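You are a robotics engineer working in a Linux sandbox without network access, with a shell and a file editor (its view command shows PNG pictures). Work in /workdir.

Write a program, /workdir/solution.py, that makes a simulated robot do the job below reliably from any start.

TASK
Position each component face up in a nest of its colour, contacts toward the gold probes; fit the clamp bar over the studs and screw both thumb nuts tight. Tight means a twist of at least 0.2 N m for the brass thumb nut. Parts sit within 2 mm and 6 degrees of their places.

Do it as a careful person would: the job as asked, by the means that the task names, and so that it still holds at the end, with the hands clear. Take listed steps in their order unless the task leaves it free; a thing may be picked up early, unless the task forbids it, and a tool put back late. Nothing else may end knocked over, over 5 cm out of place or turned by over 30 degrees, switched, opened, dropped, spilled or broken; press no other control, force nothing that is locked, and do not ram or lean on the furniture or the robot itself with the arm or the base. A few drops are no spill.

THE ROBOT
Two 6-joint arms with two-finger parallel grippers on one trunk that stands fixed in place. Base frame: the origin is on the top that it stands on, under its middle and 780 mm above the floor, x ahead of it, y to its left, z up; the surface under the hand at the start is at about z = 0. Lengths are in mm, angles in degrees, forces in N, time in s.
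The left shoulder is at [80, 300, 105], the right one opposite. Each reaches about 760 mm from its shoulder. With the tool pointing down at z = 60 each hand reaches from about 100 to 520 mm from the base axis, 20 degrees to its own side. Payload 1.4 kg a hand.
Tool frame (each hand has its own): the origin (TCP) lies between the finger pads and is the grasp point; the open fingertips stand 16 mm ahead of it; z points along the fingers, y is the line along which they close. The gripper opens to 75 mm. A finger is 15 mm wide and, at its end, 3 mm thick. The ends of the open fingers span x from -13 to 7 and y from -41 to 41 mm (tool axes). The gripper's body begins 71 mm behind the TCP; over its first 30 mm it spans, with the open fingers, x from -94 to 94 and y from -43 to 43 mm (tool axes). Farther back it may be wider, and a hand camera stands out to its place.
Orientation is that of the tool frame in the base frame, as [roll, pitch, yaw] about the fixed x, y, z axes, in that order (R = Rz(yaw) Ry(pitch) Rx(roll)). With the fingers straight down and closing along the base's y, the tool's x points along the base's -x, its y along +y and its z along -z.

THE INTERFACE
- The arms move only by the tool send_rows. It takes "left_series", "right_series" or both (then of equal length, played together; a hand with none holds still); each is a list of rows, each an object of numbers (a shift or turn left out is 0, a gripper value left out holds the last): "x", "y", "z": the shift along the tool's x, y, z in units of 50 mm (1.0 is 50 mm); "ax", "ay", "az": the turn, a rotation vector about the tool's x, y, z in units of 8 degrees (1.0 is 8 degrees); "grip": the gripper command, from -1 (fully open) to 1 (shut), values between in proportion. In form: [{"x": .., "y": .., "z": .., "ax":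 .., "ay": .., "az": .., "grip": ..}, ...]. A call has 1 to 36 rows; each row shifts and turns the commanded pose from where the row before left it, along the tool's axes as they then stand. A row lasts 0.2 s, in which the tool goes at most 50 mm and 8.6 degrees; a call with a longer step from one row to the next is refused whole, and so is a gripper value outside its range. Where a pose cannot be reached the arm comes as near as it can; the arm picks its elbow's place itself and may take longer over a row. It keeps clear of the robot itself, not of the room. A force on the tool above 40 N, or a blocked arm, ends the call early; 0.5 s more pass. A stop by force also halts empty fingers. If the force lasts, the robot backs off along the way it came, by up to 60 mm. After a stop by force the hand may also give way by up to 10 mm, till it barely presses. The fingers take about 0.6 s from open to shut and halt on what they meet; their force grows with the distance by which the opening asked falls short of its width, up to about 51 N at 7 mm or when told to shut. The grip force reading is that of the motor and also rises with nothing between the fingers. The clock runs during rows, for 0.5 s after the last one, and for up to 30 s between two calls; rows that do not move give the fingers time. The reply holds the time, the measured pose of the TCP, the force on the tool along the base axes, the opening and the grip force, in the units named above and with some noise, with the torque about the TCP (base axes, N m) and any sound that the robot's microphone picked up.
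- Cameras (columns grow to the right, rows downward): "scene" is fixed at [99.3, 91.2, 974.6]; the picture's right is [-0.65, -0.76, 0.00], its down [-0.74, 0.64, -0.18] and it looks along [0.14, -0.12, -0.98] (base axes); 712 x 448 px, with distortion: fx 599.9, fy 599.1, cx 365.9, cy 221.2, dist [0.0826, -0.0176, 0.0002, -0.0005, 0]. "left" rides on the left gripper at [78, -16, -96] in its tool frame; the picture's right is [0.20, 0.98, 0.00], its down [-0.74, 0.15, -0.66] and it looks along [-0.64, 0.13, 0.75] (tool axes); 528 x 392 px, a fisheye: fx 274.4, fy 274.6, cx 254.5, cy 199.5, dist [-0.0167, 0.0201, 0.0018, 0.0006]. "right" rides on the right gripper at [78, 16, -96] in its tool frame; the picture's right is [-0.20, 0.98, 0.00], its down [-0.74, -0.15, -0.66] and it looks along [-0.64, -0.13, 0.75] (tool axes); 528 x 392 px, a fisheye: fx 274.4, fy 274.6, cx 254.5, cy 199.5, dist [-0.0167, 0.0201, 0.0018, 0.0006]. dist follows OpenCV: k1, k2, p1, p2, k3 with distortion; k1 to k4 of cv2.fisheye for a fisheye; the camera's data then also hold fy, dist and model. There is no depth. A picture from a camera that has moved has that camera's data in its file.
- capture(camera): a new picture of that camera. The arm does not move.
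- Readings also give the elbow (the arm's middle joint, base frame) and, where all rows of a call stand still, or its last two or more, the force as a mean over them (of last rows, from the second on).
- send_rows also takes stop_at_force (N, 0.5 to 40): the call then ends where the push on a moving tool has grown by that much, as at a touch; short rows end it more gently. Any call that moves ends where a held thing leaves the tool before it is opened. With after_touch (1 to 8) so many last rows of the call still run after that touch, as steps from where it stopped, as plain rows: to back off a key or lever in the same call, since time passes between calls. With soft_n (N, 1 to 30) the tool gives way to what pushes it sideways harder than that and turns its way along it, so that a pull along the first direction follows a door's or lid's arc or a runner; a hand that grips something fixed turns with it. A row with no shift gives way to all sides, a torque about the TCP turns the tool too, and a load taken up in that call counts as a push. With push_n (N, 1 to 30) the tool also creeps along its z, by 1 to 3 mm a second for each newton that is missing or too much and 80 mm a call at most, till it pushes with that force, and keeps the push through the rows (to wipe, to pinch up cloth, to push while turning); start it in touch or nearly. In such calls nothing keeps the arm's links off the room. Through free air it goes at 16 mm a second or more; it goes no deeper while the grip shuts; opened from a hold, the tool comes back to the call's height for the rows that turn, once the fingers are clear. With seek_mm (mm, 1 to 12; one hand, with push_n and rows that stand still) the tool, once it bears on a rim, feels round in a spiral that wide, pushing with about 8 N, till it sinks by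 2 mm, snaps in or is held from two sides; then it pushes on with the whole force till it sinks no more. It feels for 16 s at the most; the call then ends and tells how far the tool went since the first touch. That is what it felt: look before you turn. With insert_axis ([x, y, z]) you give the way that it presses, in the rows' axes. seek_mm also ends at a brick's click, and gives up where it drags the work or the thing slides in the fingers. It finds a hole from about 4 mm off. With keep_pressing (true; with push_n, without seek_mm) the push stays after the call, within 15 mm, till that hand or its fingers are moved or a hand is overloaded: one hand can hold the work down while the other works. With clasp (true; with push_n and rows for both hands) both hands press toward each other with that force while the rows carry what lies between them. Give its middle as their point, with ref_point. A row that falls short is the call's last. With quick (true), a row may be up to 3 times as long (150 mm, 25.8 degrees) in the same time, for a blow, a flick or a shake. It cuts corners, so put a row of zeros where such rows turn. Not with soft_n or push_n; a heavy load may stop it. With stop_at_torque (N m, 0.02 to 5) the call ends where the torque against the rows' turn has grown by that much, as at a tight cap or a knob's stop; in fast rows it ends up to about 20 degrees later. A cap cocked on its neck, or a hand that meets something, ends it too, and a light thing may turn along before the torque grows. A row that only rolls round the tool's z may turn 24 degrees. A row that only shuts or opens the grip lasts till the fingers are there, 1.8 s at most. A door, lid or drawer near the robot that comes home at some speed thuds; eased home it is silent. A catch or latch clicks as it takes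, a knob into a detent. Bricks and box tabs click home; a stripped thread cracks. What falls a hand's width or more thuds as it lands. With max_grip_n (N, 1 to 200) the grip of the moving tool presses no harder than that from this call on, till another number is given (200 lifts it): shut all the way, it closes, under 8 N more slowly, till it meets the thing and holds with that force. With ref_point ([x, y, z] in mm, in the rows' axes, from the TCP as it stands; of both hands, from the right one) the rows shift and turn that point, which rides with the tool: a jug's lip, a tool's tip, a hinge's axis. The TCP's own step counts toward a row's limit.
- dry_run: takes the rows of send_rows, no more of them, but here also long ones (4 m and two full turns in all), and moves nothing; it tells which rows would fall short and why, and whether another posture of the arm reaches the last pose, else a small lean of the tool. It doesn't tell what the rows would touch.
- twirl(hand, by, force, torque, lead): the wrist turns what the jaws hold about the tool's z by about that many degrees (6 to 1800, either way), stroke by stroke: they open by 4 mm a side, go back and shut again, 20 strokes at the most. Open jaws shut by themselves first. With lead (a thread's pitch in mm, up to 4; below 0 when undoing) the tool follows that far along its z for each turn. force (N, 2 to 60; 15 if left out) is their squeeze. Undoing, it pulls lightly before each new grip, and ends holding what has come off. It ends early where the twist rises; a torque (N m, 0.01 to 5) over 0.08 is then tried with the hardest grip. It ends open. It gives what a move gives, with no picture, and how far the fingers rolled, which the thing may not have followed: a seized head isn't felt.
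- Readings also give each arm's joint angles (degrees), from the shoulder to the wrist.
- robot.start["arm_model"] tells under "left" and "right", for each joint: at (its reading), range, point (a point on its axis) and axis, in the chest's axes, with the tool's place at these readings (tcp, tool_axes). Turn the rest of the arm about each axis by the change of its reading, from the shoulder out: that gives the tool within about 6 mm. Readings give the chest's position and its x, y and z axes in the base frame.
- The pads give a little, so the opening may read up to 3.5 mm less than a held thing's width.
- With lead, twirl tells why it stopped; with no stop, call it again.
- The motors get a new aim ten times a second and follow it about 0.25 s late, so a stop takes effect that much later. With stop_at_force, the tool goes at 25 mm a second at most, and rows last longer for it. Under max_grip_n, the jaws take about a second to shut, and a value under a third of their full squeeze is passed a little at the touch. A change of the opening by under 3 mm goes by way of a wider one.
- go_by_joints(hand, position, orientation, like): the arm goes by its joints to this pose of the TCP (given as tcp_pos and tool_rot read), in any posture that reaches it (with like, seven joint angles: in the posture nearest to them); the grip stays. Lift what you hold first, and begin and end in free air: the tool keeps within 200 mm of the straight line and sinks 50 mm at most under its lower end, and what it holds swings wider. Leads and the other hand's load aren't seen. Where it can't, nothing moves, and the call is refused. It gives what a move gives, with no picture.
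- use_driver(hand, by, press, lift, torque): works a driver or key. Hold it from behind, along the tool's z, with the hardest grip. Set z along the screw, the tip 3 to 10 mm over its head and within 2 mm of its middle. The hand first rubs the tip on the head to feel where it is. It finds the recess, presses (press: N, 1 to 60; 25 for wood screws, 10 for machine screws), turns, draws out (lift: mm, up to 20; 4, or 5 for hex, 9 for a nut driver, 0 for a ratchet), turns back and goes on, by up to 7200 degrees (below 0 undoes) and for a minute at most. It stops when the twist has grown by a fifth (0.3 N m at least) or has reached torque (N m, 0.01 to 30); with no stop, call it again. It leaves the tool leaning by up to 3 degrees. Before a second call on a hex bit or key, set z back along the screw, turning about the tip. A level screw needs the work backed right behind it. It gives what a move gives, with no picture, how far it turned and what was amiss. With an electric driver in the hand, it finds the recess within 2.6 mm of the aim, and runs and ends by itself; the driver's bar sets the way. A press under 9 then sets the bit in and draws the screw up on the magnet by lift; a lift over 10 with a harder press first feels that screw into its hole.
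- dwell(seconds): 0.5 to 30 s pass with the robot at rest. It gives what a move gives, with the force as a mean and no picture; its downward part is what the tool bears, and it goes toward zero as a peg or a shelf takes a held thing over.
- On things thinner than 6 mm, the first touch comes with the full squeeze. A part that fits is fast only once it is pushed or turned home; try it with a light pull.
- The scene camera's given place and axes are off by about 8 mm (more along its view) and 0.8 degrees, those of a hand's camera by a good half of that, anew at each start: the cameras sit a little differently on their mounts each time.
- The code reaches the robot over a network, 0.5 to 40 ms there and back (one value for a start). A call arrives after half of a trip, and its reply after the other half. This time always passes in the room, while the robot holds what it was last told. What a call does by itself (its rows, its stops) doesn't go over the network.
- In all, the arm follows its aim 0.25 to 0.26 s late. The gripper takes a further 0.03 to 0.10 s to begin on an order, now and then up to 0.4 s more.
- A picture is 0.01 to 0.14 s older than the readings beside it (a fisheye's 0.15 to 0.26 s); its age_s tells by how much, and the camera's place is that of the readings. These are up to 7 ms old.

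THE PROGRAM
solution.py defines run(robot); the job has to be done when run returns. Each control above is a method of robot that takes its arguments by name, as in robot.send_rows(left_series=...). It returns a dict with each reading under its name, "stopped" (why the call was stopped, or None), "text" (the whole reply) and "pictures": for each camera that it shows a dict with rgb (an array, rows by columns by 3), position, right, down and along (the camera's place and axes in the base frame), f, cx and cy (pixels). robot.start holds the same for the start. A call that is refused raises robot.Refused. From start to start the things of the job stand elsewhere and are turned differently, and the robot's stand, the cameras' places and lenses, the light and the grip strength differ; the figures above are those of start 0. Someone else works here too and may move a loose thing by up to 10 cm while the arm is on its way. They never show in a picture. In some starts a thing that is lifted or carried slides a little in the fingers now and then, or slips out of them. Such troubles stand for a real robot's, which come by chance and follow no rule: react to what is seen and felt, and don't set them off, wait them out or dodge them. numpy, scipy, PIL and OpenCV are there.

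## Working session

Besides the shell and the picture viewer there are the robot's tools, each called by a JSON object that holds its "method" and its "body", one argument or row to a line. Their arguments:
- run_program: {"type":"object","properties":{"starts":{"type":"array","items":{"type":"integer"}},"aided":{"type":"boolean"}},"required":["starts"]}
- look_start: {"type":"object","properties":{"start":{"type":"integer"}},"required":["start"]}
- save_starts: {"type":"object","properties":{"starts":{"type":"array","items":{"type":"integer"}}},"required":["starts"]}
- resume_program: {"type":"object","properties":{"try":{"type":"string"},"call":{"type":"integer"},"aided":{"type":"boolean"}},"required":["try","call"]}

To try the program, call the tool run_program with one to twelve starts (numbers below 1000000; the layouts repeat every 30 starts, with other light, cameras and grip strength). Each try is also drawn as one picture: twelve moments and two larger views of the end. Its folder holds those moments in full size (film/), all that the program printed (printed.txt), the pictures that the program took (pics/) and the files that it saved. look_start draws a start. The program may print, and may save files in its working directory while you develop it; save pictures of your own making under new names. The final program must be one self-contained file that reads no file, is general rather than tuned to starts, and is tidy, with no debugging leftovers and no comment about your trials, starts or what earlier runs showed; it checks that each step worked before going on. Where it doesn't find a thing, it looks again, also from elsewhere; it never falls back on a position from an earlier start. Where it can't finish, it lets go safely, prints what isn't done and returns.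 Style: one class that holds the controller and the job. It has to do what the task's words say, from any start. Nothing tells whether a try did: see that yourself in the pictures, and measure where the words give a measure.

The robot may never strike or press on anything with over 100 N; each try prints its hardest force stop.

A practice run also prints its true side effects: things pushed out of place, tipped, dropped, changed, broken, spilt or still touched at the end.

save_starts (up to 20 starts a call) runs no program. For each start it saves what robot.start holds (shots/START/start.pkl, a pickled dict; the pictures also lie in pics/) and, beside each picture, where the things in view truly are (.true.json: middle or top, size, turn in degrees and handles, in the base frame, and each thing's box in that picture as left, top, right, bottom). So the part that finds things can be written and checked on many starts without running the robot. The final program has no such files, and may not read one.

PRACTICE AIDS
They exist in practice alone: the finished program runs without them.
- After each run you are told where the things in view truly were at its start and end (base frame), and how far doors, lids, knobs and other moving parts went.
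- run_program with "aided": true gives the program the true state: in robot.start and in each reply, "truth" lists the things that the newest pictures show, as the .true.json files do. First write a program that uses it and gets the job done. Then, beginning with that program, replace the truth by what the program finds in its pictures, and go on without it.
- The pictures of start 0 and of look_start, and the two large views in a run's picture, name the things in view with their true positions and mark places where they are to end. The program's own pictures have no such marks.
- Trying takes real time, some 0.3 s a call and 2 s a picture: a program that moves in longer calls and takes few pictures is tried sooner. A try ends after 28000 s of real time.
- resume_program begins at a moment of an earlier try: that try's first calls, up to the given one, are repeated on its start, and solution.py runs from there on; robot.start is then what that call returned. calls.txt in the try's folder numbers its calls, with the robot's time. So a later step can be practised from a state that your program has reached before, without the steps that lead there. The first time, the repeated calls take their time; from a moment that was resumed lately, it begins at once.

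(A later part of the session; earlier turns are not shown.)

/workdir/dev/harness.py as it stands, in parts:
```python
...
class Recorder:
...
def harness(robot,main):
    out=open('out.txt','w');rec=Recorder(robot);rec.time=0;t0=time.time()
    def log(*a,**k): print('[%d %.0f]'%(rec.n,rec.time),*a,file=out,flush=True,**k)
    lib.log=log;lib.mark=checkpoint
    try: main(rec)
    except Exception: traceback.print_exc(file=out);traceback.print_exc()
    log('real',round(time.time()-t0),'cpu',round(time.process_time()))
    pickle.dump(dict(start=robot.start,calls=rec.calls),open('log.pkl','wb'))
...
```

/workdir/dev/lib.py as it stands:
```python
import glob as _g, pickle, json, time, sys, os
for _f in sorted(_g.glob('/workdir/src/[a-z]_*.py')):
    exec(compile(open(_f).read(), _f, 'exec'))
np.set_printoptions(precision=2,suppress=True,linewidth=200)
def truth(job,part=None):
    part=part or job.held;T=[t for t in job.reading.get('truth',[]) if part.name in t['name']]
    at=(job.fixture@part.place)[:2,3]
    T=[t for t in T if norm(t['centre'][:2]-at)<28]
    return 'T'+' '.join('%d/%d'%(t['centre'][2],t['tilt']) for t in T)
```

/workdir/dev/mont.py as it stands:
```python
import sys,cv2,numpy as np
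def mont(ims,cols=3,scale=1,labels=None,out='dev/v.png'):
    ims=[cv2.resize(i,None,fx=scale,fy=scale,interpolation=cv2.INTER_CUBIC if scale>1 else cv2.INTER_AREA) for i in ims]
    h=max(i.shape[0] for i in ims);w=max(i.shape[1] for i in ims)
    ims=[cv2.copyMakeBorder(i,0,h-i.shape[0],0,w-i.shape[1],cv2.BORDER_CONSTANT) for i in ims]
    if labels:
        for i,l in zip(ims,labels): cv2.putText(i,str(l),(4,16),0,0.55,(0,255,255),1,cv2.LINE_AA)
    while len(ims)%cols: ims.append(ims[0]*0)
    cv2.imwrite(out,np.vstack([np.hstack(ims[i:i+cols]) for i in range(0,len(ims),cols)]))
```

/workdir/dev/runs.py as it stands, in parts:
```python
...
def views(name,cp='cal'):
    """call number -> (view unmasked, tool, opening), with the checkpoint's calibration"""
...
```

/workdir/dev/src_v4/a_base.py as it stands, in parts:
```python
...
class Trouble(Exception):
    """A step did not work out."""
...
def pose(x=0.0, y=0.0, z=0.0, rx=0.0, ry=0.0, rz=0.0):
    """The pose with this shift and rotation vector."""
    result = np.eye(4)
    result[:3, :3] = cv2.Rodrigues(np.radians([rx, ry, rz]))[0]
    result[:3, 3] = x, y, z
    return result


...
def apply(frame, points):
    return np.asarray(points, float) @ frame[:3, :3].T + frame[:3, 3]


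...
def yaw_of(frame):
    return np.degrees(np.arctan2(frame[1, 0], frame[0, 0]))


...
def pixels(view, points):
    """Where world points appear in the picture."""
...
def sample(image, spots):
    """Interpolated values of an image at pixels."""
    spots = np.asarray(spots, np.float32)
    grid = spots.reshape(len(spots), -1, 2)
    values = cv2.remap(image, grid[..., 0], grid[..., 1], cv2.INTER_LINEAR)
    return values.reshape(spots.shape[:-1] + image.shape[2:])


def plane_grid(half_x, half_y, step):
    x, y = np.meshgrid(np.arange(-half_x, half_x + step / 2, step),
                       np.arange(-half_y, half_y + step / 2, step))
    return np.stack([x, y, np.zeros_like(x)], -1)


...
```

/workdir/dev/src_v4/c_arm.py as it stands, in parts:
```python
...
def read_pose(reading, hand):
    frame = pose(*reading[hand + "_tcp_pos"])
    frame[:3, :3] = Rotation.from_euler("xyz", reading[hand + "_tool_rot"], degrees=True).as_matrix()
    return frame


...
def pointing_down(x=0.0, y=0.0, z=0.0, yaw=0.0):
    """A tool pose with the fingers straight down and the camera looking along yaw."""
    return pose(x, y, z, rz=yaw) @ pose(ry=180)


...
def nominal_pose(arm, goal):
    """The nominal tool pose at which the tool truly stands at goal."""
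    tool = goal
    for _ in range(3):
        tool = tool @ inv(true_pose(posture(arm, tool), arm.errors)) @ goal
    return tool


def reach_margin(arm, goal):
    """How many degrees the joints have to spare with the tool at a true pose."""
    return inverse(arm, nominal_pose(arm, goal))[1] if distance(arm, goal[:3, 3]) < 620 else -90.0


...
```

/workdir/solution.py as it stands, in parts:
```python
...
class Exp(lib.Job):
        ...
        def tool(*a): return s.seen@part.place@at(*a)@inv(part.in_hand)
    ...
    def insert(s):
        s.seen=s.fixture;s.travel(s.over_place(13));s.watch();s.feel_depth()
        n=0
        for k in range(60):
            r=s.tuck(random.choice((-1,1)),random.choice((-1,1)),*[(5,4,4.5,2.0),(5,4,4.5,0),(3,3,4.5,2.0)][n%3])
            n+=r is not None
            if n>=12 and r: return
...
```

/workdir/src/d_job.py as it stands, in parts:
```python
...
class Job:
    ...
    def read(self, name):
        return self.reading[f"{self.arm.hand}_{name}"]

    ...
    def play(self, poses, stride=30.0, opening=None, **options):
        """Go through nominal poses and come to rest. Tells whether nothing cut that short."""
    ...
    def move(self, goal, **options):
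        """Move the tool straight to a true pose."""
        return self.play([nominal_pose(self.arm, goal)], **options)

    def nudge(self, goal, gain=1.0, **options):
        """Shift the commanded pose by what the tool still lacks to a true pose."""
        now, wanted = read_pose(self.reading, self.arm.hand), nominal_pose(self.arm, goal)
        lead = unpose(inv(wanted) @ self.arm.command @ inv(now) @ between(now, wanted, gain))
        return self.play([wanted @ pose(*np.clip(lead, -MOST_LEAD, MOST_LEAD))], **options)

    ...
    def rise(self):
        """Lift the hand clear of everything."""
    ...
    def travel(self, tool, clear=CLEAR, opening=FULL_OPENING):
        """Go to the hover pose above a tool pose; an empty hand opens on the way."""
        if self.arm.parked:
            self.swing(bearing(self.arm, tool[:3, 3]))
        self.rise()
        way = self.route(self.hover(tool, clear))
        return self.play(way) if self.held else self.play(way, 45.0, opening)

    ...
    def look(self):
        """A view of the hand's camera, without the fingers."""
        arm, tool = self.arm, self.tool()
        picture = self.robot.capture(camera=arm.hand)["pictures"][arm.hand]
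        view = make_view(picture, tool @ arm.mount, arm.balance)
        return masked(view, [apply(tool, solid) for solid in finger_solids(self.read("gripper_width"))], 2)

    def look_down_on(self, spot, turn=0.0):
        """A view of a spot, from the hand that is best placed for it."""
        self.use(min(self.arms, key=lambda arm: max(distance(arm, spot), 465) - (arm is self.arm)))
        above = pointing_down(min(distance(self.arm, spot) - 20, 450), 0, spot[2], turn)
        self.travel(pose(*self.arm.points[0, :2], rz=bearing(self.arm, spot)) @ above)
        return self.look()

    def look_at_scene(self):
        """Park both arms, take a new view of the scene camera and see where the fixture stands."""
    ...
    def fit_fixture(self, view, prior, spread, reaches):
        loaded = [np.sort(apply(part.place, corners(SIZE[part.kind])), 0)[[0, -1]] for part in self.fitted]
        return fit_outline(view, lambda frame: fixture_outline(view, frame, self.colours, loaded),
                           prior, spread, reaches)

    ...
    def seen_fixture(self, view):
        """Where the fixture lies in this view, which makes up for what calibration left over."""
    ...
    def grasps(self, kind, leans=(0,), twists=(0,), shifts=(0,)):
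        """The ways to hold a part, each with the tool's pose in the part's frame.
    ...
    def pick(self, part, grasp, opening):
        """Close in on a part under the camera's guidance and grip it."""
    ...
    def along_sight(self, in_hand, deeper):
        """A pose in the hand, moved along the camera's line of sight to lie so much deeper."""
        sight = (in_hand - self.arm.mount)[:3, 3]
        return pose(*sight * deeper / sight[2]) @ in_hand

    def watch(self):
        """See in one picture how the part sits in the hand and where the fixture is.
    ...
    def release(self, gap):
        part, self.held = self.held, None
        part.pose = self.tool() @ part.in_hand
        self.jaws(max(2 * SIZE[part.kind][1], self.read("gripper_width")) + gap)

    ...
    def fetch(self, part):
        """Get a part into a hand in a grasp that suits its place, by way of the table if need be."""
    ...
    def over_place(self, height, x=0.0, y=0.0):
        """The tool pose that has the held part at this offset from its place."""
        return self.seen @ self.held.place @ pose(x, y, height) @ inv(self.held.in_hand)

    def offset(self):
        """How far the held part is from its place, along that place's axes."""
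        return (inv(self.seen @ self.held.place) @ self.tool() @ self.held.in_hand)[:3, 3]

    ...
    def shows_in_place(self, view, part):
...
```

```bash
cd /workdir && cp -r src dev/src_v5 && cat dev/ed.py && sed -n 1,113p src/c_arm.py
```

```text
def sub(path,old,new):
    s=open('/workdir/src/'+path).read();assert s.count(old)==1,(s.count(old),old[:80]);open('/workdir/src/'+path,'w').write(s.replace(old,new))
def swap(path,start,end,new):
    "replace from the text start up to (not including) the text end"
    s=open('/workdir/src/'+path).read();assert s.count(start)==1,(s.count(start),start)
    a=s.index(start);b=s.index(end,a) if end else len(s);open('/workdir/src/'+path,'w').write(s[:a]+new+s[b:])
A,B,C,D='a_base.py','b_parts.py','c_arm.py','d_job.py'


# ----------------------------------------------------------------------------------- arms
# The robot's readings and commands follow its nominal model. An arm's errors (24 numbers: base
# pose, joint offsets, joint give per N m, tool pose) lead from those to the true pose.

def make_arm(start, hand):
    model, chest = start["arm_model"][hand], np.array(start["chest position"])
    moving = np.any(model["axis"], axis=1)
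    home = pose(*chest + model["tcp"])
    home[:3, :3] = Rotation.from_matrix(np.transpose(model["tool_axes"])).as_matrix()
    command = read_pose(start, hand)
    return Record(hand=hand, moving=moving, home=home, command=command, parked=False,
                  at=np.array(model["at"])[moving], limits=np.array(model["range"])[moving],
                  points=np.array(model["point"])[moving] + chest, axes=unit(np.array(model["axis"])[moving]),
                  mount=inv(command) @ given_pose(start["pictures"][hand]), balance=1.0,
                  errors=np.zeros(24), calibrated=False)


def read_pose(reading, hand):
    frame = pose(*reading[hand + "_tcp_pos"])
    frame[:3, :3] = Rotation.from_euler("xyz", reading[hand + "_tool_rot"], degrees=True).as_matrix()
    return frame


def turn_about(point, axis, angle):
    result = pose(0, 0, 0, *np.multiply(axis, angle))
    result[:3, 3] = point - result[:3, :3] @ point
    return result


def pointing_down(x=0.0, y=0.0, z=0.0, yaw=0.0):
    """A tool pose with the fingers straight down and the camera looking along yaw."""
    return pose(x, y, z, rz=yaw) @ pose(ry=180)


def bearing(arm, point):
    x, y = point[:2] - arm.points[0, :2]
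    return np.degrees(np.arctan2(y, x))


def distance(arm, point):
    return norm(point[:2] - arm.points[0, :2])


def forward(arm, joints):
    """The nominal tool pose, with a point and the direction of each joint's axis."""
    moved, points, axes = np.eye(4), [], []
    for point, axis, angle in zip(arm.points, arm.axes, joints - arm.at):
        points.append(apply(moved, point))
        axes.append(moved[:3, :3] @ axis)
        moved = moved @ turn_about(point, axis, angle)
    return moved @ arm.home, np.array(points), np.array(axes)


def inverse(arm, tool):
    """Joint angles for a nominal tool pose, and how far they are from a limit (below 0: no reach)."""
    wrist = apply(tool @ inv(arm.home), arm.points[-1])
    joints = np.array([bearing(arm, wrist) * arm.axes[0, 2], 10, 95, 70, 90, 0])
    joints[-1] = unpose(inv(forward(arm, joints)[0]) @ tool)[5] * (arm.axes[-1] @ arm.home[:3, 2])
    for _ in range(12):
        now, points, axes = forward(arm, joints)
        miss = np.r_[wrist - points[-1], unpose(tool @ inv(now))[3:]]
        if norm(miss) < 0.01:
            joints = wrap(joints)
            spare = np.r_[joints - arm.limits[:, 0], arm.limits[:, 1] - joints, joints[2] - STRAIGHT_ELBOW]
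            return joints, spare.min()
        slopes = np.c_[np.radians(np.cross(axes, points[-1] - points)), axes]
        step = np.linalg.solve(slopes @ slopes.T + 1e-4 * np.eye(6), slopes @ miss)
        joints = joints + step * min(1.0, 30 / np.abs(step).max())
    return joints, -90.0


def posture(arm, tool):
    """A nominal tool pose with the joints' axes and the torque that gravity puts on them."""
    _, points, axes = forward(arm, inverse(arm, tool)[0])
    centres = np.array([points[1:3].mean(0), points[2:4].mean(0), points[4], apply(tool, [10, 0, -100])])
    weights = np.outer([13, 10, 8, 8], -UP) / 1000
    torques = [np.cross(centres - point, weights)[first:].sum(0) @ axis
               for point, axis, first in zip(points, axes, (0, 0, 1, 2, 3, 3))]
    return Record(tool=tool, points=points, axes=axes, torques=np.array(torques))


def true_pose(stance, errors):
    base, offsets, give, tool = errors.reshape(4, 6)
    moved = pose(*base)
    for point, axis, angle in zip(stance.points, stance.axes, offsets + give * stance.torques):
        moved = moved @ turn_about(point, axis, angle)
    return moved @ stance.tool @ pose(*tool)


def nominal_pose(arm, goal):
    """The nominal tool pose at which the tool truly stands at goal."""
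    tool = goal
    for _ in range(3):
        tool = tool @ inv(true_pose(posture(arm, tool), arm.errors)) @ goal
    return tool


def reach_margin(arm, goal):
    """How many degrees the joints have to spare with the tool at a true pose."""
    return inverse(arm, nominal_pose(arm, goal))[1] if distance(arm, goal[:3, 3]) < 620 else -90.0


def fit_errors(sightings):
    """An arm's errors from pairs of a posture and the true tool pose that was seen in it."""
    spread = np.r_[[25, 25, 2, 0.15, 0.15, 1], [3] * 6, [0.4] * 6, [1, 1, 1, 0.3, 0.3, 0.3]]

    def residuals(scaled):
        misses = [unpose(inv(seen) @ true_pose(stance, scaled * spread)) for stance, seen in sightings]
        return np.r_[np.ravel(np.divide(misses, [0.5, 0.5, 0.5, 0.2, 0.2, 0.15])), scaled]

    return least_squares(residuals, np.zeros(24), loss="soft_l1", max_nfev=40).x * spread
```

```bash
cd /workdir && cat > dev/exp_push.py <<'EOF'
import sys
sys.path.insert(0,'/workdir/dev')
from harness import *
LANDING=np.array([1.9,1.5])
def tru(s,part):
    T=[t for t in s.reading.get('truth',[]) if part.name in t['name']]
    at=(s.fixture@part.place)[:2,3]
    return 'T'+' '.join('%d/%d'%(t['centre'][2],t['tilt']) for t in T if norm(t['centre'][:2]-at)<28)
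class Exp(lib.Job):
    def lay(s):
        part,entry=s.held,ENTRY['component']
        for k in range(4):
            s.move(s.over_place(entry+6,*LANDING),stride=20.0)
            s.watch()
            s.nudge(s.over_place(entry+2.5,*LANDING))
            s.nudge(s.over_place(entry-6,*LANDING),stride=4.0)
            s.watch()
            felt=s.offset()
            part.in_hand=s.along_sight(part.in_hand,np.clip(s.offset()[2]-entry,-5,7))
            lib.log('LAY',felt.round(1),s.offset().round(1),s.read('ft_force'),tru(s,part))
            if np.all(np.abs(s.offset()[:2]-LANDING)<[1.3,2.0]): return
        raise Trouble('no rest')
    def push(s):
        part=s.held;place=s.seen@part.place
        yaw=180*round(yaw_of(inv(place)@s.tool()@pose(ry=180))/180)
        def tips(x,y,z): return nominal_pose(s.arm,place@pointing_down(x,y,z+TIP,yaw))
        def where(tag): lib.log(tag,(inv(place)@s.tool()@pose(z=TIP))[:3,3].round(1),s.read('ft_force'),tru(s,part))
        s.play([read_pose(s.reading,s.arm.hand)])
        s.release(5.0);where('REL')
        x=(inv(place)@s.tool())[0,3]
        s.play([tips(x,0,4.2),tips(x,-5.5,4.2)],stride=3);where('SW1')
        s.play([tips(x,5.5,4.2)],stride=3);where('SW2')
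        s.play([tips(x,-1,4.2),tips(x,0,18)],stride=10)
        s.play([tips(27,0,18)],stride=10,opening=4)
        s.play([tips(27,0,3.5)],stride=8);where('PRE')
        s.play([tips(16,0,3.5)],stride=3);where('PSH')
        s.play([tips(24,0,3.5),tips(24,0,25)],stride=10)
        ok=s.shows_in_place(s.look(),part)
        lib.log('DONE',yaw,ok,tru(s,part))
        return yaw
    def fit(s,part):
        s.fetch(part);s.seen=s.fixture;s.travel(s.over_place(13));s.watch()
        for k in range(6):
            s.lay();yaw=s.push()
            if k==5: break
            part.pose=s.seen@part.place
            g=[g for g in s.grasps('component') if g.yaw==yaw%360][0]
            s.pick(part,g.tool,g.opening-3);s.move(pose(z=15)@s.tool(),stride=10);s.watch()
        s.fitted.append(part)
    def steps(s):
        st=super().steps();return [st[0],st[1],st[5]]
def run(robot): harness(robot,lambda r:Exp(r).run())
EOF
cp dev/exp_push.py solution.py
```

```text
(no output)
```

{"method": "run_program", "body": {
  "starts": [15,18],
  "aided": true
}}

```text
start 15: the program ran to its end; ended at 1085 s after 1085 calls; force stops 1, the hardest at 40 N; side effects: none; picture: runs/026_start15/film.png
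truly, at the start (base frame, mm): test fixture middle [285.0, -18.0, 28.0], turned -90.0 degrees; red component middle [212.0, 138.0, 7.0], turned -66.0 degrees; blue component middle [277.0, 276.0, 7.0], turned 7.0 degrees; yellow component middle [227.0, 242.0, 7.0], turned -104.0 degrees; blue component middle [392.0, 32.0, 3.0], turned 66.0 degrees; yellow component middle [334.0, 104.0, 7.0], turned 59.0 degrees; red component middle [320.0, 156.0, 7.0], turned 36.0 degrees; clamp bar middle [390.0, 198.0, 9.0], turned -90.0 degrees; brass thumb nut middle [257.0, 147.0, 13.0], turned 84.0 degrees; brass thumb nut middle [337.0, 207.0, 13.0], turned 93.0 degrees; finished component middle [401.0, -325.0, 27.0], turned -90.0 degrees; finished component middle [358.0, -325.0, 27.0], turned -89.0 degrees; finished component middle [444.0, -324.0, 27.0], turned -90.0 degrees; finished component middle [401.0, -358.0, 27.0], turned -89.0 degrees; finished component middle [444.0, -357.0, 27.0], turned -89.0 degrees; finished component middle [401.0, -358.0, 10.0], turned -92.0 degrees
truly, at the end (base frame, mm): test fixture middle [285.0, -18.0, 28.0], turned -90.0 degrees; red component middle [307.0, -60.0, 29.0], turned -90.0 degrees; blue component middle [277.0, 276.0, 7.0], turned 7.0 degrees; yellow component middle [227.0, 242.0, 7.0], turned -103.0 degrees; blue component middle [265.0, -20.0, 31.0], turned 89.0 degrees; yellow component middle [334.0, 104.0, 7.0], turned 59.0 degrees; red component middle [263.0, 24.0, 29.0], turned 90.0 degrees; clamp bar middle [390.0, 198.0, 9.0], turned -90.0 degrees; brass thumb nut middle [257.0, 147.0, 13.0], turned 84.0 degrees; brass thumb nut middle [337.0, 207.0, 13.0], turned 93.0 degrees; hex key middle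 [225.0, -590.0, 3.0], turned -75.0 degrees; finished component middle [315.0, -391.0, 10.0], turned -89.0 degrees; reject bin middle [360.0, 490.0, 30.0], turned -90.0 degrees; upper front blister tray middle [337.0, -391.0, 26.0], turned -90.0 degrees; blister tray middle [337.0, -391.0, 9.0], turned -90.0 degrees; good bin middle [360.0, 360.0, 30.0], turned -88.0 degrees
truly, parts that move: first near bristle tuft turns from 0 (shut) to 50 (open) degrees: 0 at the start, 0 to 0 on the way, 0 at the end; first near bristle tips slides from 0 (shut) to 28 (open) mm: -0 at the start, -0 to -0 on the way, -0 at the end; first left bristle tuft turns from 0 (shut) to 50 (open) degrees: 0 at the start, 0 to 0 on the way, 0 at the end; first left bristle tips slides from 0 (shut) to 28 (open) mm: -0 at the start, -0 to -0 on the way, -0 at the end
seating a red component: it is not in the fingers
seating a red component: it is not in the fingers
seating a red component: it is not in the fingers
seating a red component: it is not in the fingers
seating a red component: it is not in the fingers
seating a red component: no rest
Done.

start 18: the program ran to its end; ended at 1044 s after 1041 calls; force stops 0; side effects: none; picture: runs/026_start18/film.png
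truly, at the start (base frame, mm): test fixture middle [310.0, 48.0, 28.0], turned -4.0 degrees; red component middle [259.0, 237.0, 7.0], turned 27.0 degrees; blue component middle [217.0, 397.0, 3.0], turned -175.0 degrees; yellow component middle [284.0, 298.0, 7.0], turned -162.0 degrees; blue component middle [272.0, 190.0, 7.0], turned -102.0 degrees; yellow component middle [224.0, 307.0, 7.0], turned -70.0 degrees; red component middle [254.0, 353.0, 6.0], turned -18.0 degrees; clamp bar middle [390.0, 248.0, 9.0], turned -90.0 degrees; brass thumb nut middle [326.0, 230.0, 13.0], turned 81.0 degrees; brass thumb nut middle [330.0, 177.0, 13.0], turned 31.0 degrees; finished component middle [401.0, -308.0, 27.0], turned -89.0 degrees; finished component middle [401.0, -275.0, 27.0], turned -90.0 degrees; finished component middle [358.0, -275.0, 27.0], turned -89.0 degrees; finished component middle [444.0, -307.0, 27.0], turned -89.0 degrees; finished component middle [444.0, -274.0, 27.0], turned -90.0 degrees; finished component middle [358.0, -341.0, 27.0], turned -88.0 degrees
truly, at the end (base frame, mm): test fixture middle [310.0, 48.0, 28.0], turned -4.0 degrees; red component middle [270.0, 30.0, 31.0], turned 176.0 degrees; blue component middle [217.0, 397.0, 3.0], turned -175.0 degrees; yellow component middle [351.0, 23.0, 29.0], turned 176.0 degrees; blue component middle [272.0, 190.0, 7.0], turned -102.0 degrees; yellow component middle [224.0, 307.0, 7.0], turned -70.0 degrees; red component middle [354.0, 67.0, 29.0], turned -4.0 degrees; clamp bar middle [390.0, 248.0, 9.0], turned -90.0 degrees; brass thumb nut middle [326.0, 230.0, 13.0], turned 81.0 degrees; brass thumb nut middle [330.0, 177.0, 13.0], turned 31.0 degrees; hex key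 middle [225.0, -540.0, 3.0], turned -75.0 degrees; finished component middle [315.0, -341.0, 10.0], turned -89.0 degrees; upper front blister tray middle [337.0, -341.0, 26.0], turned -90.0 degrees; pliers middle [217.0, -731.0, 8.0], turned -86.0 degrees; reject bin middle [360.0, 540.0, 30.0], turned -90.0 degrees; good bin middle [360.0, 410.0, 30.0], turned -88.0 degrees
truly, parts that move: first near bristle tuft turns from 0 (shut) to 50 (open) degrees: 0 at the start, 0 to 0 on the way, 0 at the end; first left bristle tuft turns from 0 (shut) to 50 (open) degrees: 0 at the start, 0 to 0 on the way, 0 at the end; parts scale tare button slides from 0 (shut) to 2 (open) mm: -0 at the start, -0 to -0 on the way, -0 at the end; first left bristle tips slides from 0 (shut) to 28 (open) mm: -0 at the start, -0 to -0 on the way, -0 at the end; first near bristle tips slides from 0 (shut) to 28 (open) mm: -0 at the start, -0 to -0 on the way, -0 at the end
seating a red component: no rest
seating a red component: no rest
Done.
```

```bash
cd /workdir && for r in 026_start15 026_start18; do echo $r; f=$(find runs/$r -name out.txt); grep -E "LAY|REL|SW1|SW2|PRE|PSH|DONE|TROUBLE|STOP" $f | cut -c1-110 | head -70; done
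```

```text
026_start15
[47 55] LAY [ 3.3  2.5 -0.1] [5.4 3.  3.2] [1.8, 0.6, 2.7] T33/0
[52 59] LAY [1.  1.  2.1] [1.8 1.2 3.2] [-1.1, 2.8, 2.4] T32/0
[54 61] REL [-1.4  1.1  2.4] [-0.8, 1.3, -1.5] T29/0
[55 62] SW1 [-0.9 -4.   2.6] [1.0, -1.2, -0.9] T30/1
[56 64] SW2 [-1.8  3.6  4.8] [-1.5, 3.0, -1.1] T30/2
[59 68] PRE [26.5  0.   4. ] [0.6, -0.2, 0.8] T29/0
[60 70] PSH [18.9 -0.5  4.8] [-1.5, 1.0, -0.6] T29/1
[62 72] DONE 180 False T29/0
[81 87] STOP stopped in row 4 (left hand): the held thing left the tool; the commanded pose is now the measure
[82 88] TROUBLE seating a red component it is not in the fingers
[103 113] STOP stopped in row 4 (left hand): the held thing left the tool; the commanded pose is now the measu
[105 115] TROUBLE seating a red component it is not in the fingers
[164 181] LAY [ 1.3  1.2 -0.3] [3.5 1.8 3.2] [-0.7, 0.0, 2.7] T32/0
[169 184] LAY [1.2 3.3 3.2] [1.2 3.3 3.2] [2.1, -2.1, 4.6] T32/0
[171 186] REL [-1.2  3.3  3. ] [0.6, -0.4, 0.2] T31/8
[172 188] SW1 [-3.  -2.   3.8] [0.3, -2.5, 0.5] T31/9
[173 190] SW2 [-1.1  4.3  4.6] [-0.1, 1.4, -1.0] T31/7
[176 194] PRE [26.4  0.9  4.7] [0.6, -0.4, 1.2] T31/7
[177 195] PSH [20.  -0.4  3.8] [-2.3, 1.1, 0.6] T31/8
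[179 197] DONE -180 False T31/8
[198 212] LAY [0.  3.8 2.8] [0.3 3.8 3.2] [0.7, -0.9, 2.6] T35/13
[203 215] LAY [1.1 3.1 2.9] [1.3 3.1 3.2] [1.2, -1.2, 2.7] T35/13
[205 218] REL [-0.8  2.4  5.7] [-1.0, 0.6, 0.0] T31/7
[206 219] SW1 [-0.7 -3.6  3.1] [1.0, -0.9, 0.6] T31/7
[207 221] SW2 [-1.4  3.4  4.8] [-1.3, 1.8, -0.2] T29/0
[210 224] PRE [26.8  0.9  6.6] [0.0, -0.1, 0.5] T29/0
[211 226] PSH [18.6  0.4  4.5] [-1.2, 0.9, -0.2] T29/1
[213 228] DONE 180 False T29/0
[229 239] LAY [-1.7 -0.  -1.8] [1.7 0.8 3.1] [3.9, -1.7, -2.8] T29/0
[231 241] REL [-4.5 -0.4 -0.6] [-0.8, 0.7, 0.4] T29/0
[232 243] SW1 [-4.8 -5.1  3.1] [1.5, -1.4, -0.2] T29/0
[233 244] SW2 [-5.1  4.3  5.4] [-0.3, 0.7, 0.1] T29/0
[236 249] PRE [25.9  0.7  5.2] [1.0, -2.1, 0.3] T29/0
[237 250] PSH [16.5  0.1  4.3] [-0.7, 0.5, 0.3] T29/0
[239 252] DONE -180 False T29/0
[252 263] STOP stopped in row 3 (left hand): the held thing left the tool; the commanded pose is now the measu
[258 266] LAY [1.8 0.7 3.1] [1.9 0.7 3.2] [1.0, 0.1, 3.1] T30/1
[260 268] REL [-1.7 -0.6  3.5] [-0.2, -0.3, 0.2] T29/0
[261 270] SW1 [-1.1 -4.4  2.1] [0.4, -2.8, 0.6] T29/1
[262 271] SW2 [-2.8  2.8  2.9] [-0.2, 1.6, -1.3] T29/0
[265 275] PRE [25.6 -1.3  4.5] [1.5, -2.7, -0.1] T29/0
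[266 277] PSH [18.7 -1.   3.1] [-1.3, 1.4, 0.1] T29/0
[268 278] DONE -180 False T29/0
[282 290] STOP stopped in row 3 (left hand): the held thing left the tool; the commanded pose is now the measu
[283 291] TROUBLE seating a red component it is not in the fingers
[305 316] STOP stopped in row 5 (left hand): the held thing left the tool; the commanded pose is now the measu
[307 318] TROUBLE seating a red component it is not in the fingers
[335 348] LAY [2.  1.7 0.5] [3.8 2.1 3.2] [1.1, -1.3, 2.8] T32/1
[340 352] LAY [0.8 4.5 2.9] [0.9 4.6 3.2] [0.8, 0.3, 3.4] T32/1
[345 355] LAY [1.4 3.3 3.1] [1.5 3.3 3.2] [1.2, -1.2, 2.3] T32/1
[347 357] REL [0.3 3.2 2.7] [0.8, 0.1, 0.6] T31/8
[348 359] SW1 [-0.9 -0.9  3.6] [1.4, -1.3, -0.1] T31/9
[349 360] SW2 [0.7 5.  5.8] [-1.1, 1.9, -0.3] T31/7
[352 365] PRE [27.1  0.2  5.6] [0.5, 1.5, -0.4] T31/7
[353 366] PSH [19.9  0.5  4.5] [-1.7, 0.7, 0.0] T31/8
[355 368] DONE -180 False T31/8
[368 379] STOP stopped in row 3 (left hand): the held thing left the tool; the commanded pose is now the measu
[369 380] TROUBLE seating a red component it is not in the fingers
[392 406] STOP stopped in row 1 (left hand): the force on the tool passed its limit at 40 N (the readings are 
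[427 447] LAY [ 1.4 -0.3  1. ] [-0.  -0.6  3.2] [2.3, -1.8, 2.9] T33/0
[432 452] LAY [3.5 0.3 3.2] [3.5 0.3 3.2] [1.4, -1.2, 3.0] T33/0
[437 456] LAY [2.7 1.3 3.2] [2.7 1.3 3.2] [1.3, -2.3, 3.0] T33/0
[439 458] REL [5.8 0.8 3.7] [0.2, -0.7, -0.2] T31/7
[440 459] SW1 [ 7.5 -4.   5.8] [-2.1, 2.5, -0.9] T31/7
[441 461] SW2 [6.  2.  3.9] [1.4, -2.1, 0.8] T31/7
[444 465] PRE [25.7  0.1  1.3] [0.0, -1.0, -0.2] T31/7
[445 466] PSH [21.6  0.1  0.6] [3.1, -2.6, 1.6] T31/7
[447 468] DONE 0 False T31/7
[464 483] LAY [2.5 0.3 3.3] [2.6 0.3 3.2] [1.5, -2.0, 3.7] T33/1
[466 485] REL [ 3.  -0.6  6.2] [-0.9, 0.7, 0.1] T31/7
026_start18
[76 85] LAY [1.3 1.2 0.2] [3.4 1.6 3.2] [0.9, -2.8, 3.3] T32/0
[81 88] LAY [ 0.6 -0.2  1.8] [ 1.6 -0.1  3.2] [0.2, -0.3, 1.6] T31/1
[83 91] REL [-1.7 -0.7  1.5] [0.5, 0.6, 0.2] T29/0
[84 92] SW1 [-3.3 -3.5  4. ] [-0.6, 1.4, -0.5] T29/0
[85 94] SW2 [-2.9  1.9  2.9] [1.1, -1.7, 0.7] T29/0
[88 98] PRE [25.   0.4  3.4] [-0.5, -0.2, 0.7] T29/0
[89 99] PSH [19.2 -0.6  3.7] [-1.7, 1.9, 0.2] T29/0
[91 101] DONE -180 False T29/0
[107 113] LAY [1.8 1.1 1.9] [2.8 1.2 3.2] [0.1, -1.0, 3.0] T32/1
[109 115] REL [1.7 1.3 3.4] [1.4, -1.7, 0.1] T31/7
[110 116] SW1 [ 3.2 -3.4  4.6] [-3.1, 1.5, 0.1] T31/7
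[111 118] SW2 [2.3 1.8 2.9] [1.9, -1.2, 0.6] T31/7
[114 121] PRE [25.9 -0.1  5.1] [0.8, -0.8, 0.4] T31/7
[115 123] PSH [17.4  0.1  4.2] [-1.0, 2.1, -0.7] T29/0
[117 124] DONE -180 False T29/0
[136 139] LAY [0.1 0.2 1. ] [1.6 0.5 3.2] [0.8, -1.8, 2.1] T31/0
[138 141] REL [-1.  -0.1  2.1] [0.9, 0.4, 0.8] T29/0
[139 143] SW1 [-0.1 -3.3  4.1] [-2.3, 0.7, -0.3] T29/0
[140 144] SW2 [-0.4  2.7  2. ] [0.8, -1.0, 0.8] T29/0
[143 149] PRE [26.3 -0.3  5.3] [-0.1, -0.1, 0.7] T29/0
[144 150] PSH [18.4 -1.   3.1] [-0.7, 1.1, -0.1] T29/1
[146 152] DONE 180 False T29/0
[165 166] LAY [2.7 2.5 3. ] [2.8 2.6 3.2] [2.0, -2.4, 4.4] T32/0
[167 169] REL [-0.   1.8  4.4] [0.4, -1.4, 0.8] T31/8
[168 170] SW1 [-0.6 -0.7  4.8] [-2.7, 0.7, -0.3] T31/8
[169 172] SW2 [1.1 4.2 3.2] [2.1, -0.5, 0.5] T31/7
[172 176] PRE [27.2 -0.4  4.8] [1.3, -2.6, 0.6] T31/7
[173 178] PSH [17.6 -1.8  4.8] [-1.3, 1.4, 0.6] T31/8
[175 179] DONE 180 False T31/8
[194 194] LAY [1.9 1.4 0.6] [3.7 1.8 3.2] [0.1, 0.7, 0.9] T32/8
[199 198] LAY [2.4 1.  2.7] [2.7 1.1 3.2] [2.1, -0.9, 3.1] T32/8
[201 200] REL [-0.4 -0.1  6.5] [-0.1, 0.4, -0.3] T31/7
[202 201] SW1 [-1.1 -4.5  5. ] [-2.6, 1.2, -0.5] T31/7
[203 202] SW2 [-0.6  2.8  3.5] [1.9, -1.3, 1.4] T29/0
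[206 207] PRE [25.   0.3  3.9] [0.3, -1.0, 0.9] T29/0
[207 208] PSH [19.2 -0.4  4.7] [-1.0, 2.1, -0.4] T30/2
[209 210] DONE 180 False T29/0
[227 224] LAY [1.4 0.4 1.5] [2.6 0.6 3.2] [1.3, -1.5, 4.1] T29/1
[229 226] REL [-2.4  0.4  3.8] [-0.8, 0.2, 0.1] T29/0
[230 227] SW1 [-3.2 -3.8  5.8] [-0.9, 0.1, 0.1] T30/2
[231 229] SW2 [-1.5  3.6  3.1] [1.9, -1.2, 0.2] T29/0
[234 233] PRE [24.8 -0.8  6.3] [0.0, 0.3, 1.1] T29/0
[235 235] PSH [18.  -1.3  5. ] [-0.7, 2.5, -0.4] T30/3
[237 236] DONE -180 False T29/0
[261 260] LAY [ 1.8  0.5 -2.3] [-1.6 -0.1  2.7] [-2.4, 1.8, -0.5] T31/1
[266 263] LAY [1.9 2.6 5. ] [3.2 2.9 3.2] [1.4, -1.2, 4.4] T33/1
[268 266] REL [5.3 6.3 4. ] [1.1, -0.4, 0.7] T31/9
[269 267] SW1 [ 4.7 -0.7  3.5] [1.4, 0.6, 0.3] T31/8
[270 269] SW2 [4.2 4.  5.6] [-1.2, 0.9, -1.2] T31/8
[273 273] PRE [26.1 -0.8  3.5] [-1.9, 3.2, -0.4] T31/8
[274 274] PSH [17.3 -0.9  1. ] [0.5, -1.1, 0.0] T31/8
[276 276] DONE 0 False T31/8
[293 291] LAY [3.2 2.8 2.4] [2.7 2.7 3.2] [0.2, 0.3, 3.1] T33/3
[295 295] REL [3.9 2.6 4.9] [-0.4, 1.2, 0.2] T31/8
[296 296] SW1 [ 4.1 -1.2  3.6] [2.3, -1.8, 1.8] T31/8
[297 298] SW2 [5.1 5.3 6.4] [-2.6, 1.8, -0.9] T31/8
[300 302] PRE [26.1 -0.9  3.4] [-4.4, 5.5, -0.9] T31/8
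[301 304] PSH [17.2 -1.7  1.6] [1.4, -2.0, -0.3] T31/8
[303 305] DONE 0 False T31/8
[321 323] LAY [4.8 2.5 1.5] [3.7 2.3 3.2] [-0.1, 0.6, 1.1] T32/7
[326 330] LAY [2.5 1.4 5.4] [4.  1.7 3.2] [0.4, -0.3, 2.0] T34/7
[331 337] LAY [3.6 2.5 0.9] [2.  2.2 3.2] [0.0, -1.9, 1.6] T32/8
[333 341] REL [3.6 2.6 3.4] [-0.5, -1.6, 0.4] T31/8
[334 342] SW1 [ 2.4 -1.8  3.7] [1.0, 0.6, 0.1] T31/9
[335 343] SW2 [3.1 4.9 6.2] [-2.6, 1.2, 0.0] T31/8
[338 348] PRE [26.7 -0.6  4.8] [1.9, -1.0, 1.5] T31/8
[339 349] PSH [16.3 -1.8  1.7] [1.1, -2.2, -1.2] T31/6
[341 351] DONE 0 False T31/6
[358 367] LAY [3.6 2.8 0. ] [1.4 2.4 3.2] [-0.5, 1.0, 1.6] T32/6
[360 371] REL [4.9 6.8 4.3] [0.7, 0.0, 0.0] T31/9
```

```bash
cd /workdir && ls runs/026_start15/pics | sed -n 150,175p; cat dev/crop.py; for r in 026_start15 026_start18; do f=$(find runs/$r -name out.txt); grep -E "DONE" $f | awk '{print $4,$6}' | sort | uniq -c; done
```

```text
143_left.png
155_left.json
155_left.png
164_left.json
164_left.png
170_left.json
170_left.png
173_left.json
173_left.png
175_left.json
175_left.png
184_left.json
184_left.png
186_left.json
186_left.png
189_left.json
189_left.png
191_left.json
191_left.png
194_left.json
194_left.png
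206_left.json
206_left.png
209_left.json
209_left.png
211_left.json
import sys,cv2,glob
sys.path.insert(0,'/workdir/dev')
from mont import mont
from runs import *
import os
if os.path.exists("/workdir/dev/v.png"): os.remove("/workdir/dev/v.png")
P,L=picfiles(rundir(sys.argv[1]));x0,y0,x1,y1=map(int,sys.argv[2:6]);sc=float(sys.argv[6]);cols=int(sys.argv[7])
ns=[]
for a in sys.argv[8:]:
    if '-' in a: lo,hi=map(int,a.split('-'));ns+=[n for n in P if lo<=n<=hi]
    else: ns.append(min(P,key=lambda n:abs(n-int(a))))
mont([cv2.imread(P[n])[y0:y1,x0:x1] for n in ns],cols,sc,ns,'/workdir/dev/v.png')
      5 -180 T29/0
      1 -180 T31/7
      3 -180 T31/8
      3 0 T29/0
      2 0 T31/7
      1 0 T31/8
      5 180 T29/0
      4 180 T31/8
      3 -180 T29/0
      5 0 T29/0
      2 0 T31/6
      1 0 T31/7
     13 0 T31/8
      2 180 T29/0
      1 180 T31/8
```

```bash
cd /workdir && grep -E "DONE" runs/026_start18/out.txt runs/026_start18/*/out.txt 2>/dev/null| grep T31 | awk '{print $1}' | sed 's/.*\[//' | tr '\n' ' '; python3 dev/crop.py 026_start18 130 110 400 330 2 3 175 276 303 341 165 266
```

```text
175 276 303 341 368 497 529 558 590 624 704 761 789 879 919 1005 1035 
```

View /workdir/dev/v.png

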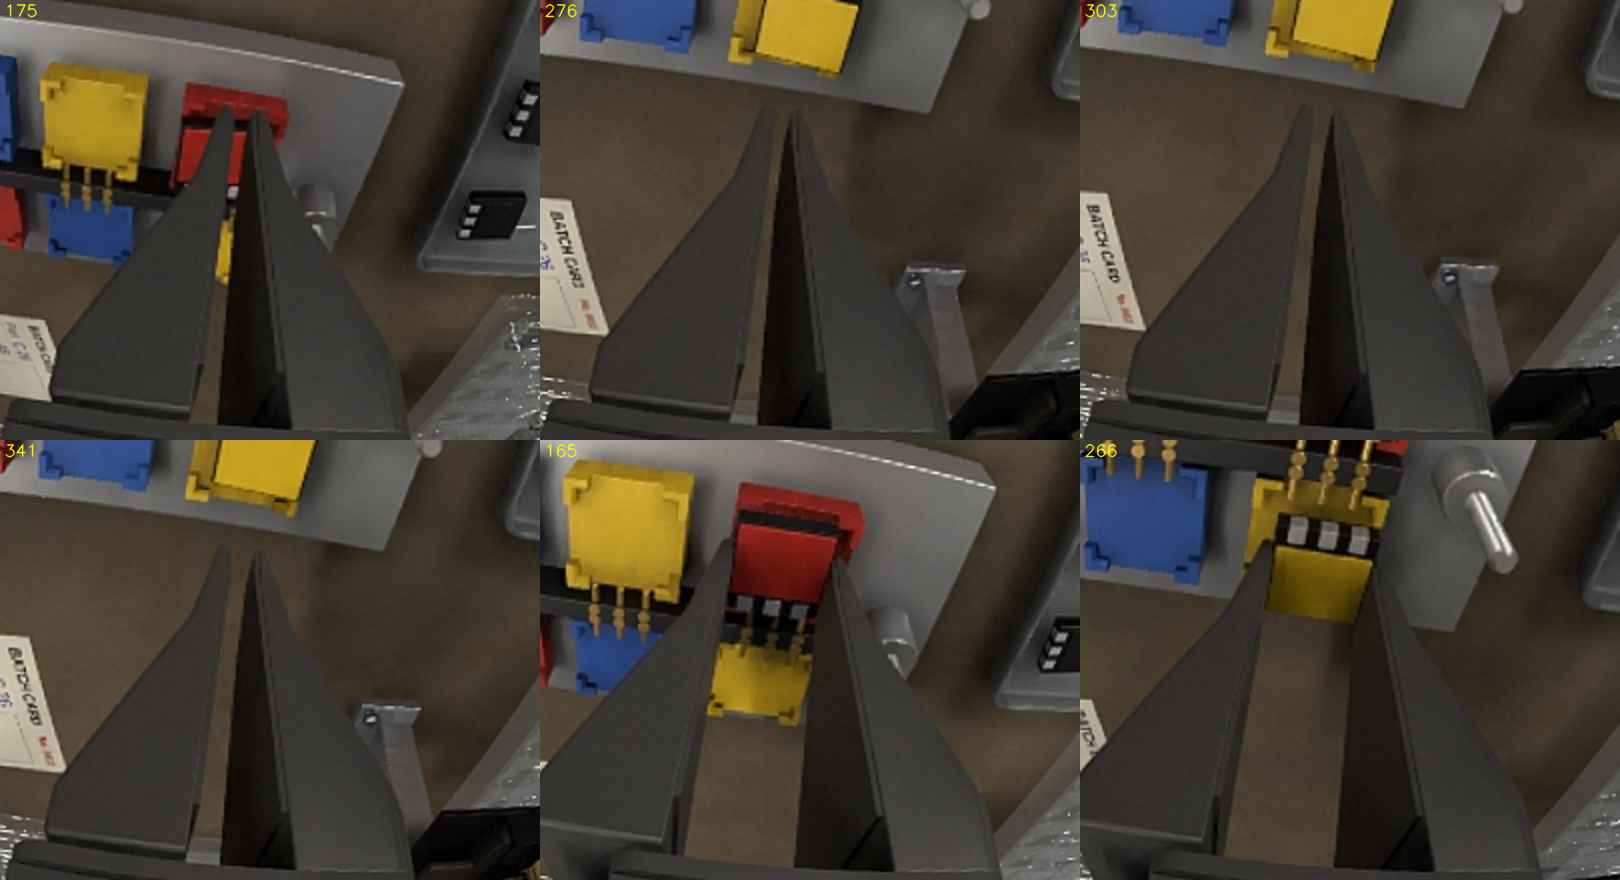

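```bash
cd /workdir && cat dev/runs.py && ls runs/026_start18 | head -20
```

```text
import glob,pickle,cv2,os
def rundir(name):
    name=str(name)
    return '/workdir/runs/'+name if 'start' in name else (sorted(glob.glob('/workdir/runs/*_start'+name[1:]))[-1] if name[0]=='s' else glob.glob('/workdir/runs/'+name+'*')[0])
def picfiles(run):
    fs=sorted([f for f in glob.glob(run+'/pics/*.png') if not os.path.basename(f).startswith('000_')],key=lambda f:int(os.path.basename(f).split('_')[0]))
    L=pickle.load(open(run+'/log.pkl','rb'))
    ns=[i+1 for i,c in enumerate(L['calls']) if c[0]=='capture']
    return dict(zip(ns,fs[len(fs)-len(ns):])),L
def load(name):
    run=rundir(name);P,L=picfiles(run)
    for n,f in P.items():
        for p in L['calls'][n-1][2]['pictures'].values(): p['rgb']=cv2.imread(f)[...,::-1].copy()
    return L
def views(name,cp='cal'):
    """call number -> (view unmasked, tool, opening), with the checkpoint's calibration"""
    import lib
    from harness import restore
    lib.log=lambda *a,**k:None
    L=load(name);j=restore(None,rundir(name)+f'/cp_{cp}.pkl');out={};r=L['start']
    for i,(m,kw,rep) in enumerate(L['calls']):
        if isinstance(rep,dict) and 'left_tcp_pos' in rep: r=rep
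        if m=='capture' and kw['camera']!='scene':
            j.arm=[a for a in j.arms if a.hand==kw['camera']][0];j.reading=r;t=j.tool()
            v=lib.make_view(rep['pictures'][kw['camera']],t@j.arm.mount,j.arm.balance);w=j.read('gripper_width')
            out[i+1]=lib.Record(raw=v,view=lib.masked(v,[lib.apply(t,s) for s in lib.finger_solids(w)],2),tool=t,width=w,reading=r,arm=j.arm)
    return j,out
calls.txt
cp_cal.pkl
cp_s1035.pkl
cp_s1041.pkl
cp_s237.pkl
cp_s436.pkl
cp_s5.pkl
film
film.png
log.pkl
out.txt
pics
printed.txt
solution.py
```

```bash
cd /workdir/dev && cat > t20.py <<'EOF'
import lib,sys
from lib import *
from runs import *
j,V=views('026_start18')
acc=[];
for n,v in V.items():
    if n>420: break
    f,share,c=j.fit_fixture(v.view,j.fixture,[3,3,3,1,1,1],(7,4,2))
    if share<0.85: continue
    for (x,y),col in zip(NESTS,j.colours):
        P=f@pose(x,y,GUIDE_TOP,rz=90*np.sign(y))
        eye=apply(inv(P),v.view.pose[:3,3])
        if col=='blue' or (col=='yellow' and abs(x)<1):
            g=pixels(v.view,apply(P,plane_grid(20,20,0.08)))
            if sample(v.view.free,g[::10,::10]).all() and norm(eye)<175:
                acc.append((norm(eye),col,eye.round(),sample(v.view.rgb,g)))
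acc.sort(key=lambda a:a[0]);print(len(acc),[(a[1],a[2]) for a in acc[:40:5]])
ims=[]
for a in acc[:40:7]:
    im=(np.clip(a[3]/a[3].max(),0,1)*255).astype(np.uint8)[...,::-1].copy()
    for t in range(-20,21,1):
        p=int((t+20)/0.08);L=14 if t%5==0 else 6
        cv2.line(im,(p,0),(p,L),(255,255,255));cv2.line(im,(0,p),(L,p),(255,255,255))
    for t in (-8,8):
        p=int((t+20)/0.08);im[::6,p]=255;im[p,::6]=255
    ims.append(im)
cv2.imwrite('v.png',np.vstack([np.hstack(ims[:3]),np.hstack(ims[3:6])]))
EOF
python3 t20.py
```

```text
160 [('yellow', array([ 31., -29., 108.])), ('yellow', array([ 28., -30., 111.])), ('yellow', array([ 31., -30., 112.])), ('yellow', array([ 40., -15., 115.])), ('yellow', array([ 41., -24., 116.])), ('yellow', array([ 35., -29., 119.])), ('yellow', array([ 31., -30., 125.])), ('blue', array([ 40., -57., 115.]))]
```

View /workdir/dev/v.png

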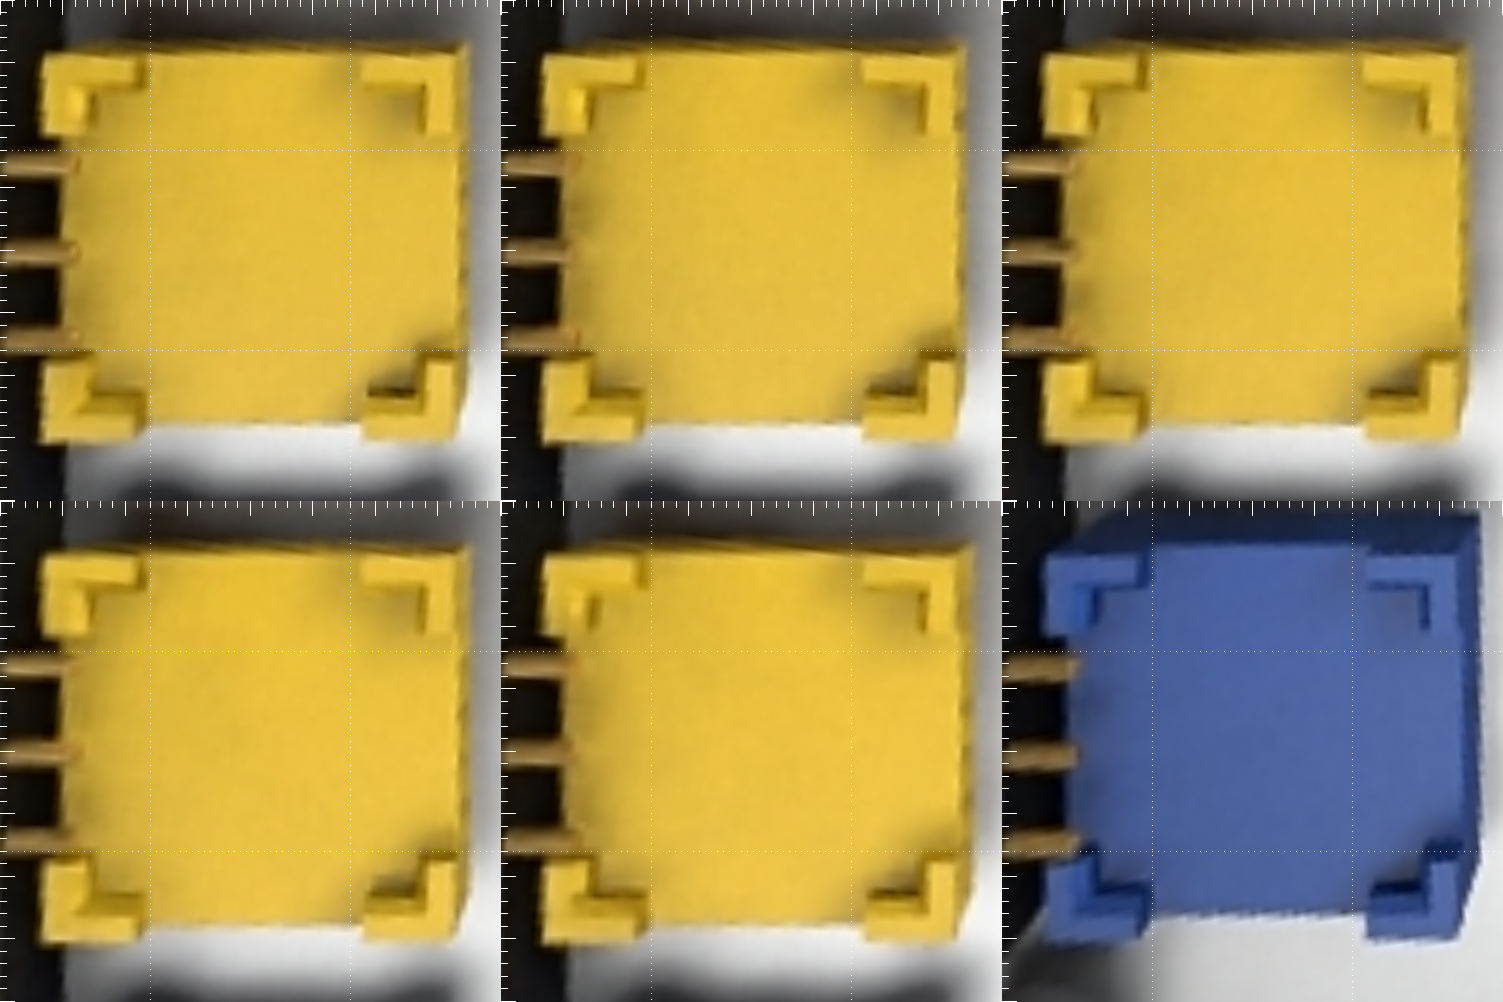

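```bash
cd /workdir && cat > dev/exp_prof.py <<'EOF'
import sys
sys.path.insert(0,'/workdir/dev')
from harness import *
class Exp(lib.Job):
    def run(s):
        s.look_at_scene();s.look_down_on(s.fixture[:3,3])
        for (x,y) in NESTS[2:4]:
            nest=pose(x,y,NEST_FLOOR,rz=90*np.sign(y));place=s.fixture@nest
            yaw=max((0,180),key=lambda a:reach_margin(s.arm,place@pointing_down(0,0,20,a)))
            tips=lambda x,z:place@pointing_down(0,0,z+TIP,yaw)@pose(x)
            s.travel(tips(0,10),opening=25.5)
            for x in np.arange(-9,9.1,1.0):
                s.move(tips(x,10),stride=10);s.nudge(tips(x,7));s.nudge(tips(x,-5),stride=4)
                place=s.seen_fixture(s.look())@nest
                at=(inv(tips(0,0))@s.tool())[:3,3]*[1,1,-1]
                lib.log('PROF',yaw,x,at.round(1),s.read('ft_force'),s.read('gripper_width'))
            s.rise()
def run(robot): harness(robot,lambda r:Exp(r).run())
EOF
cp dev/exp_prof.py solution.py
```

```text
(no output)
```

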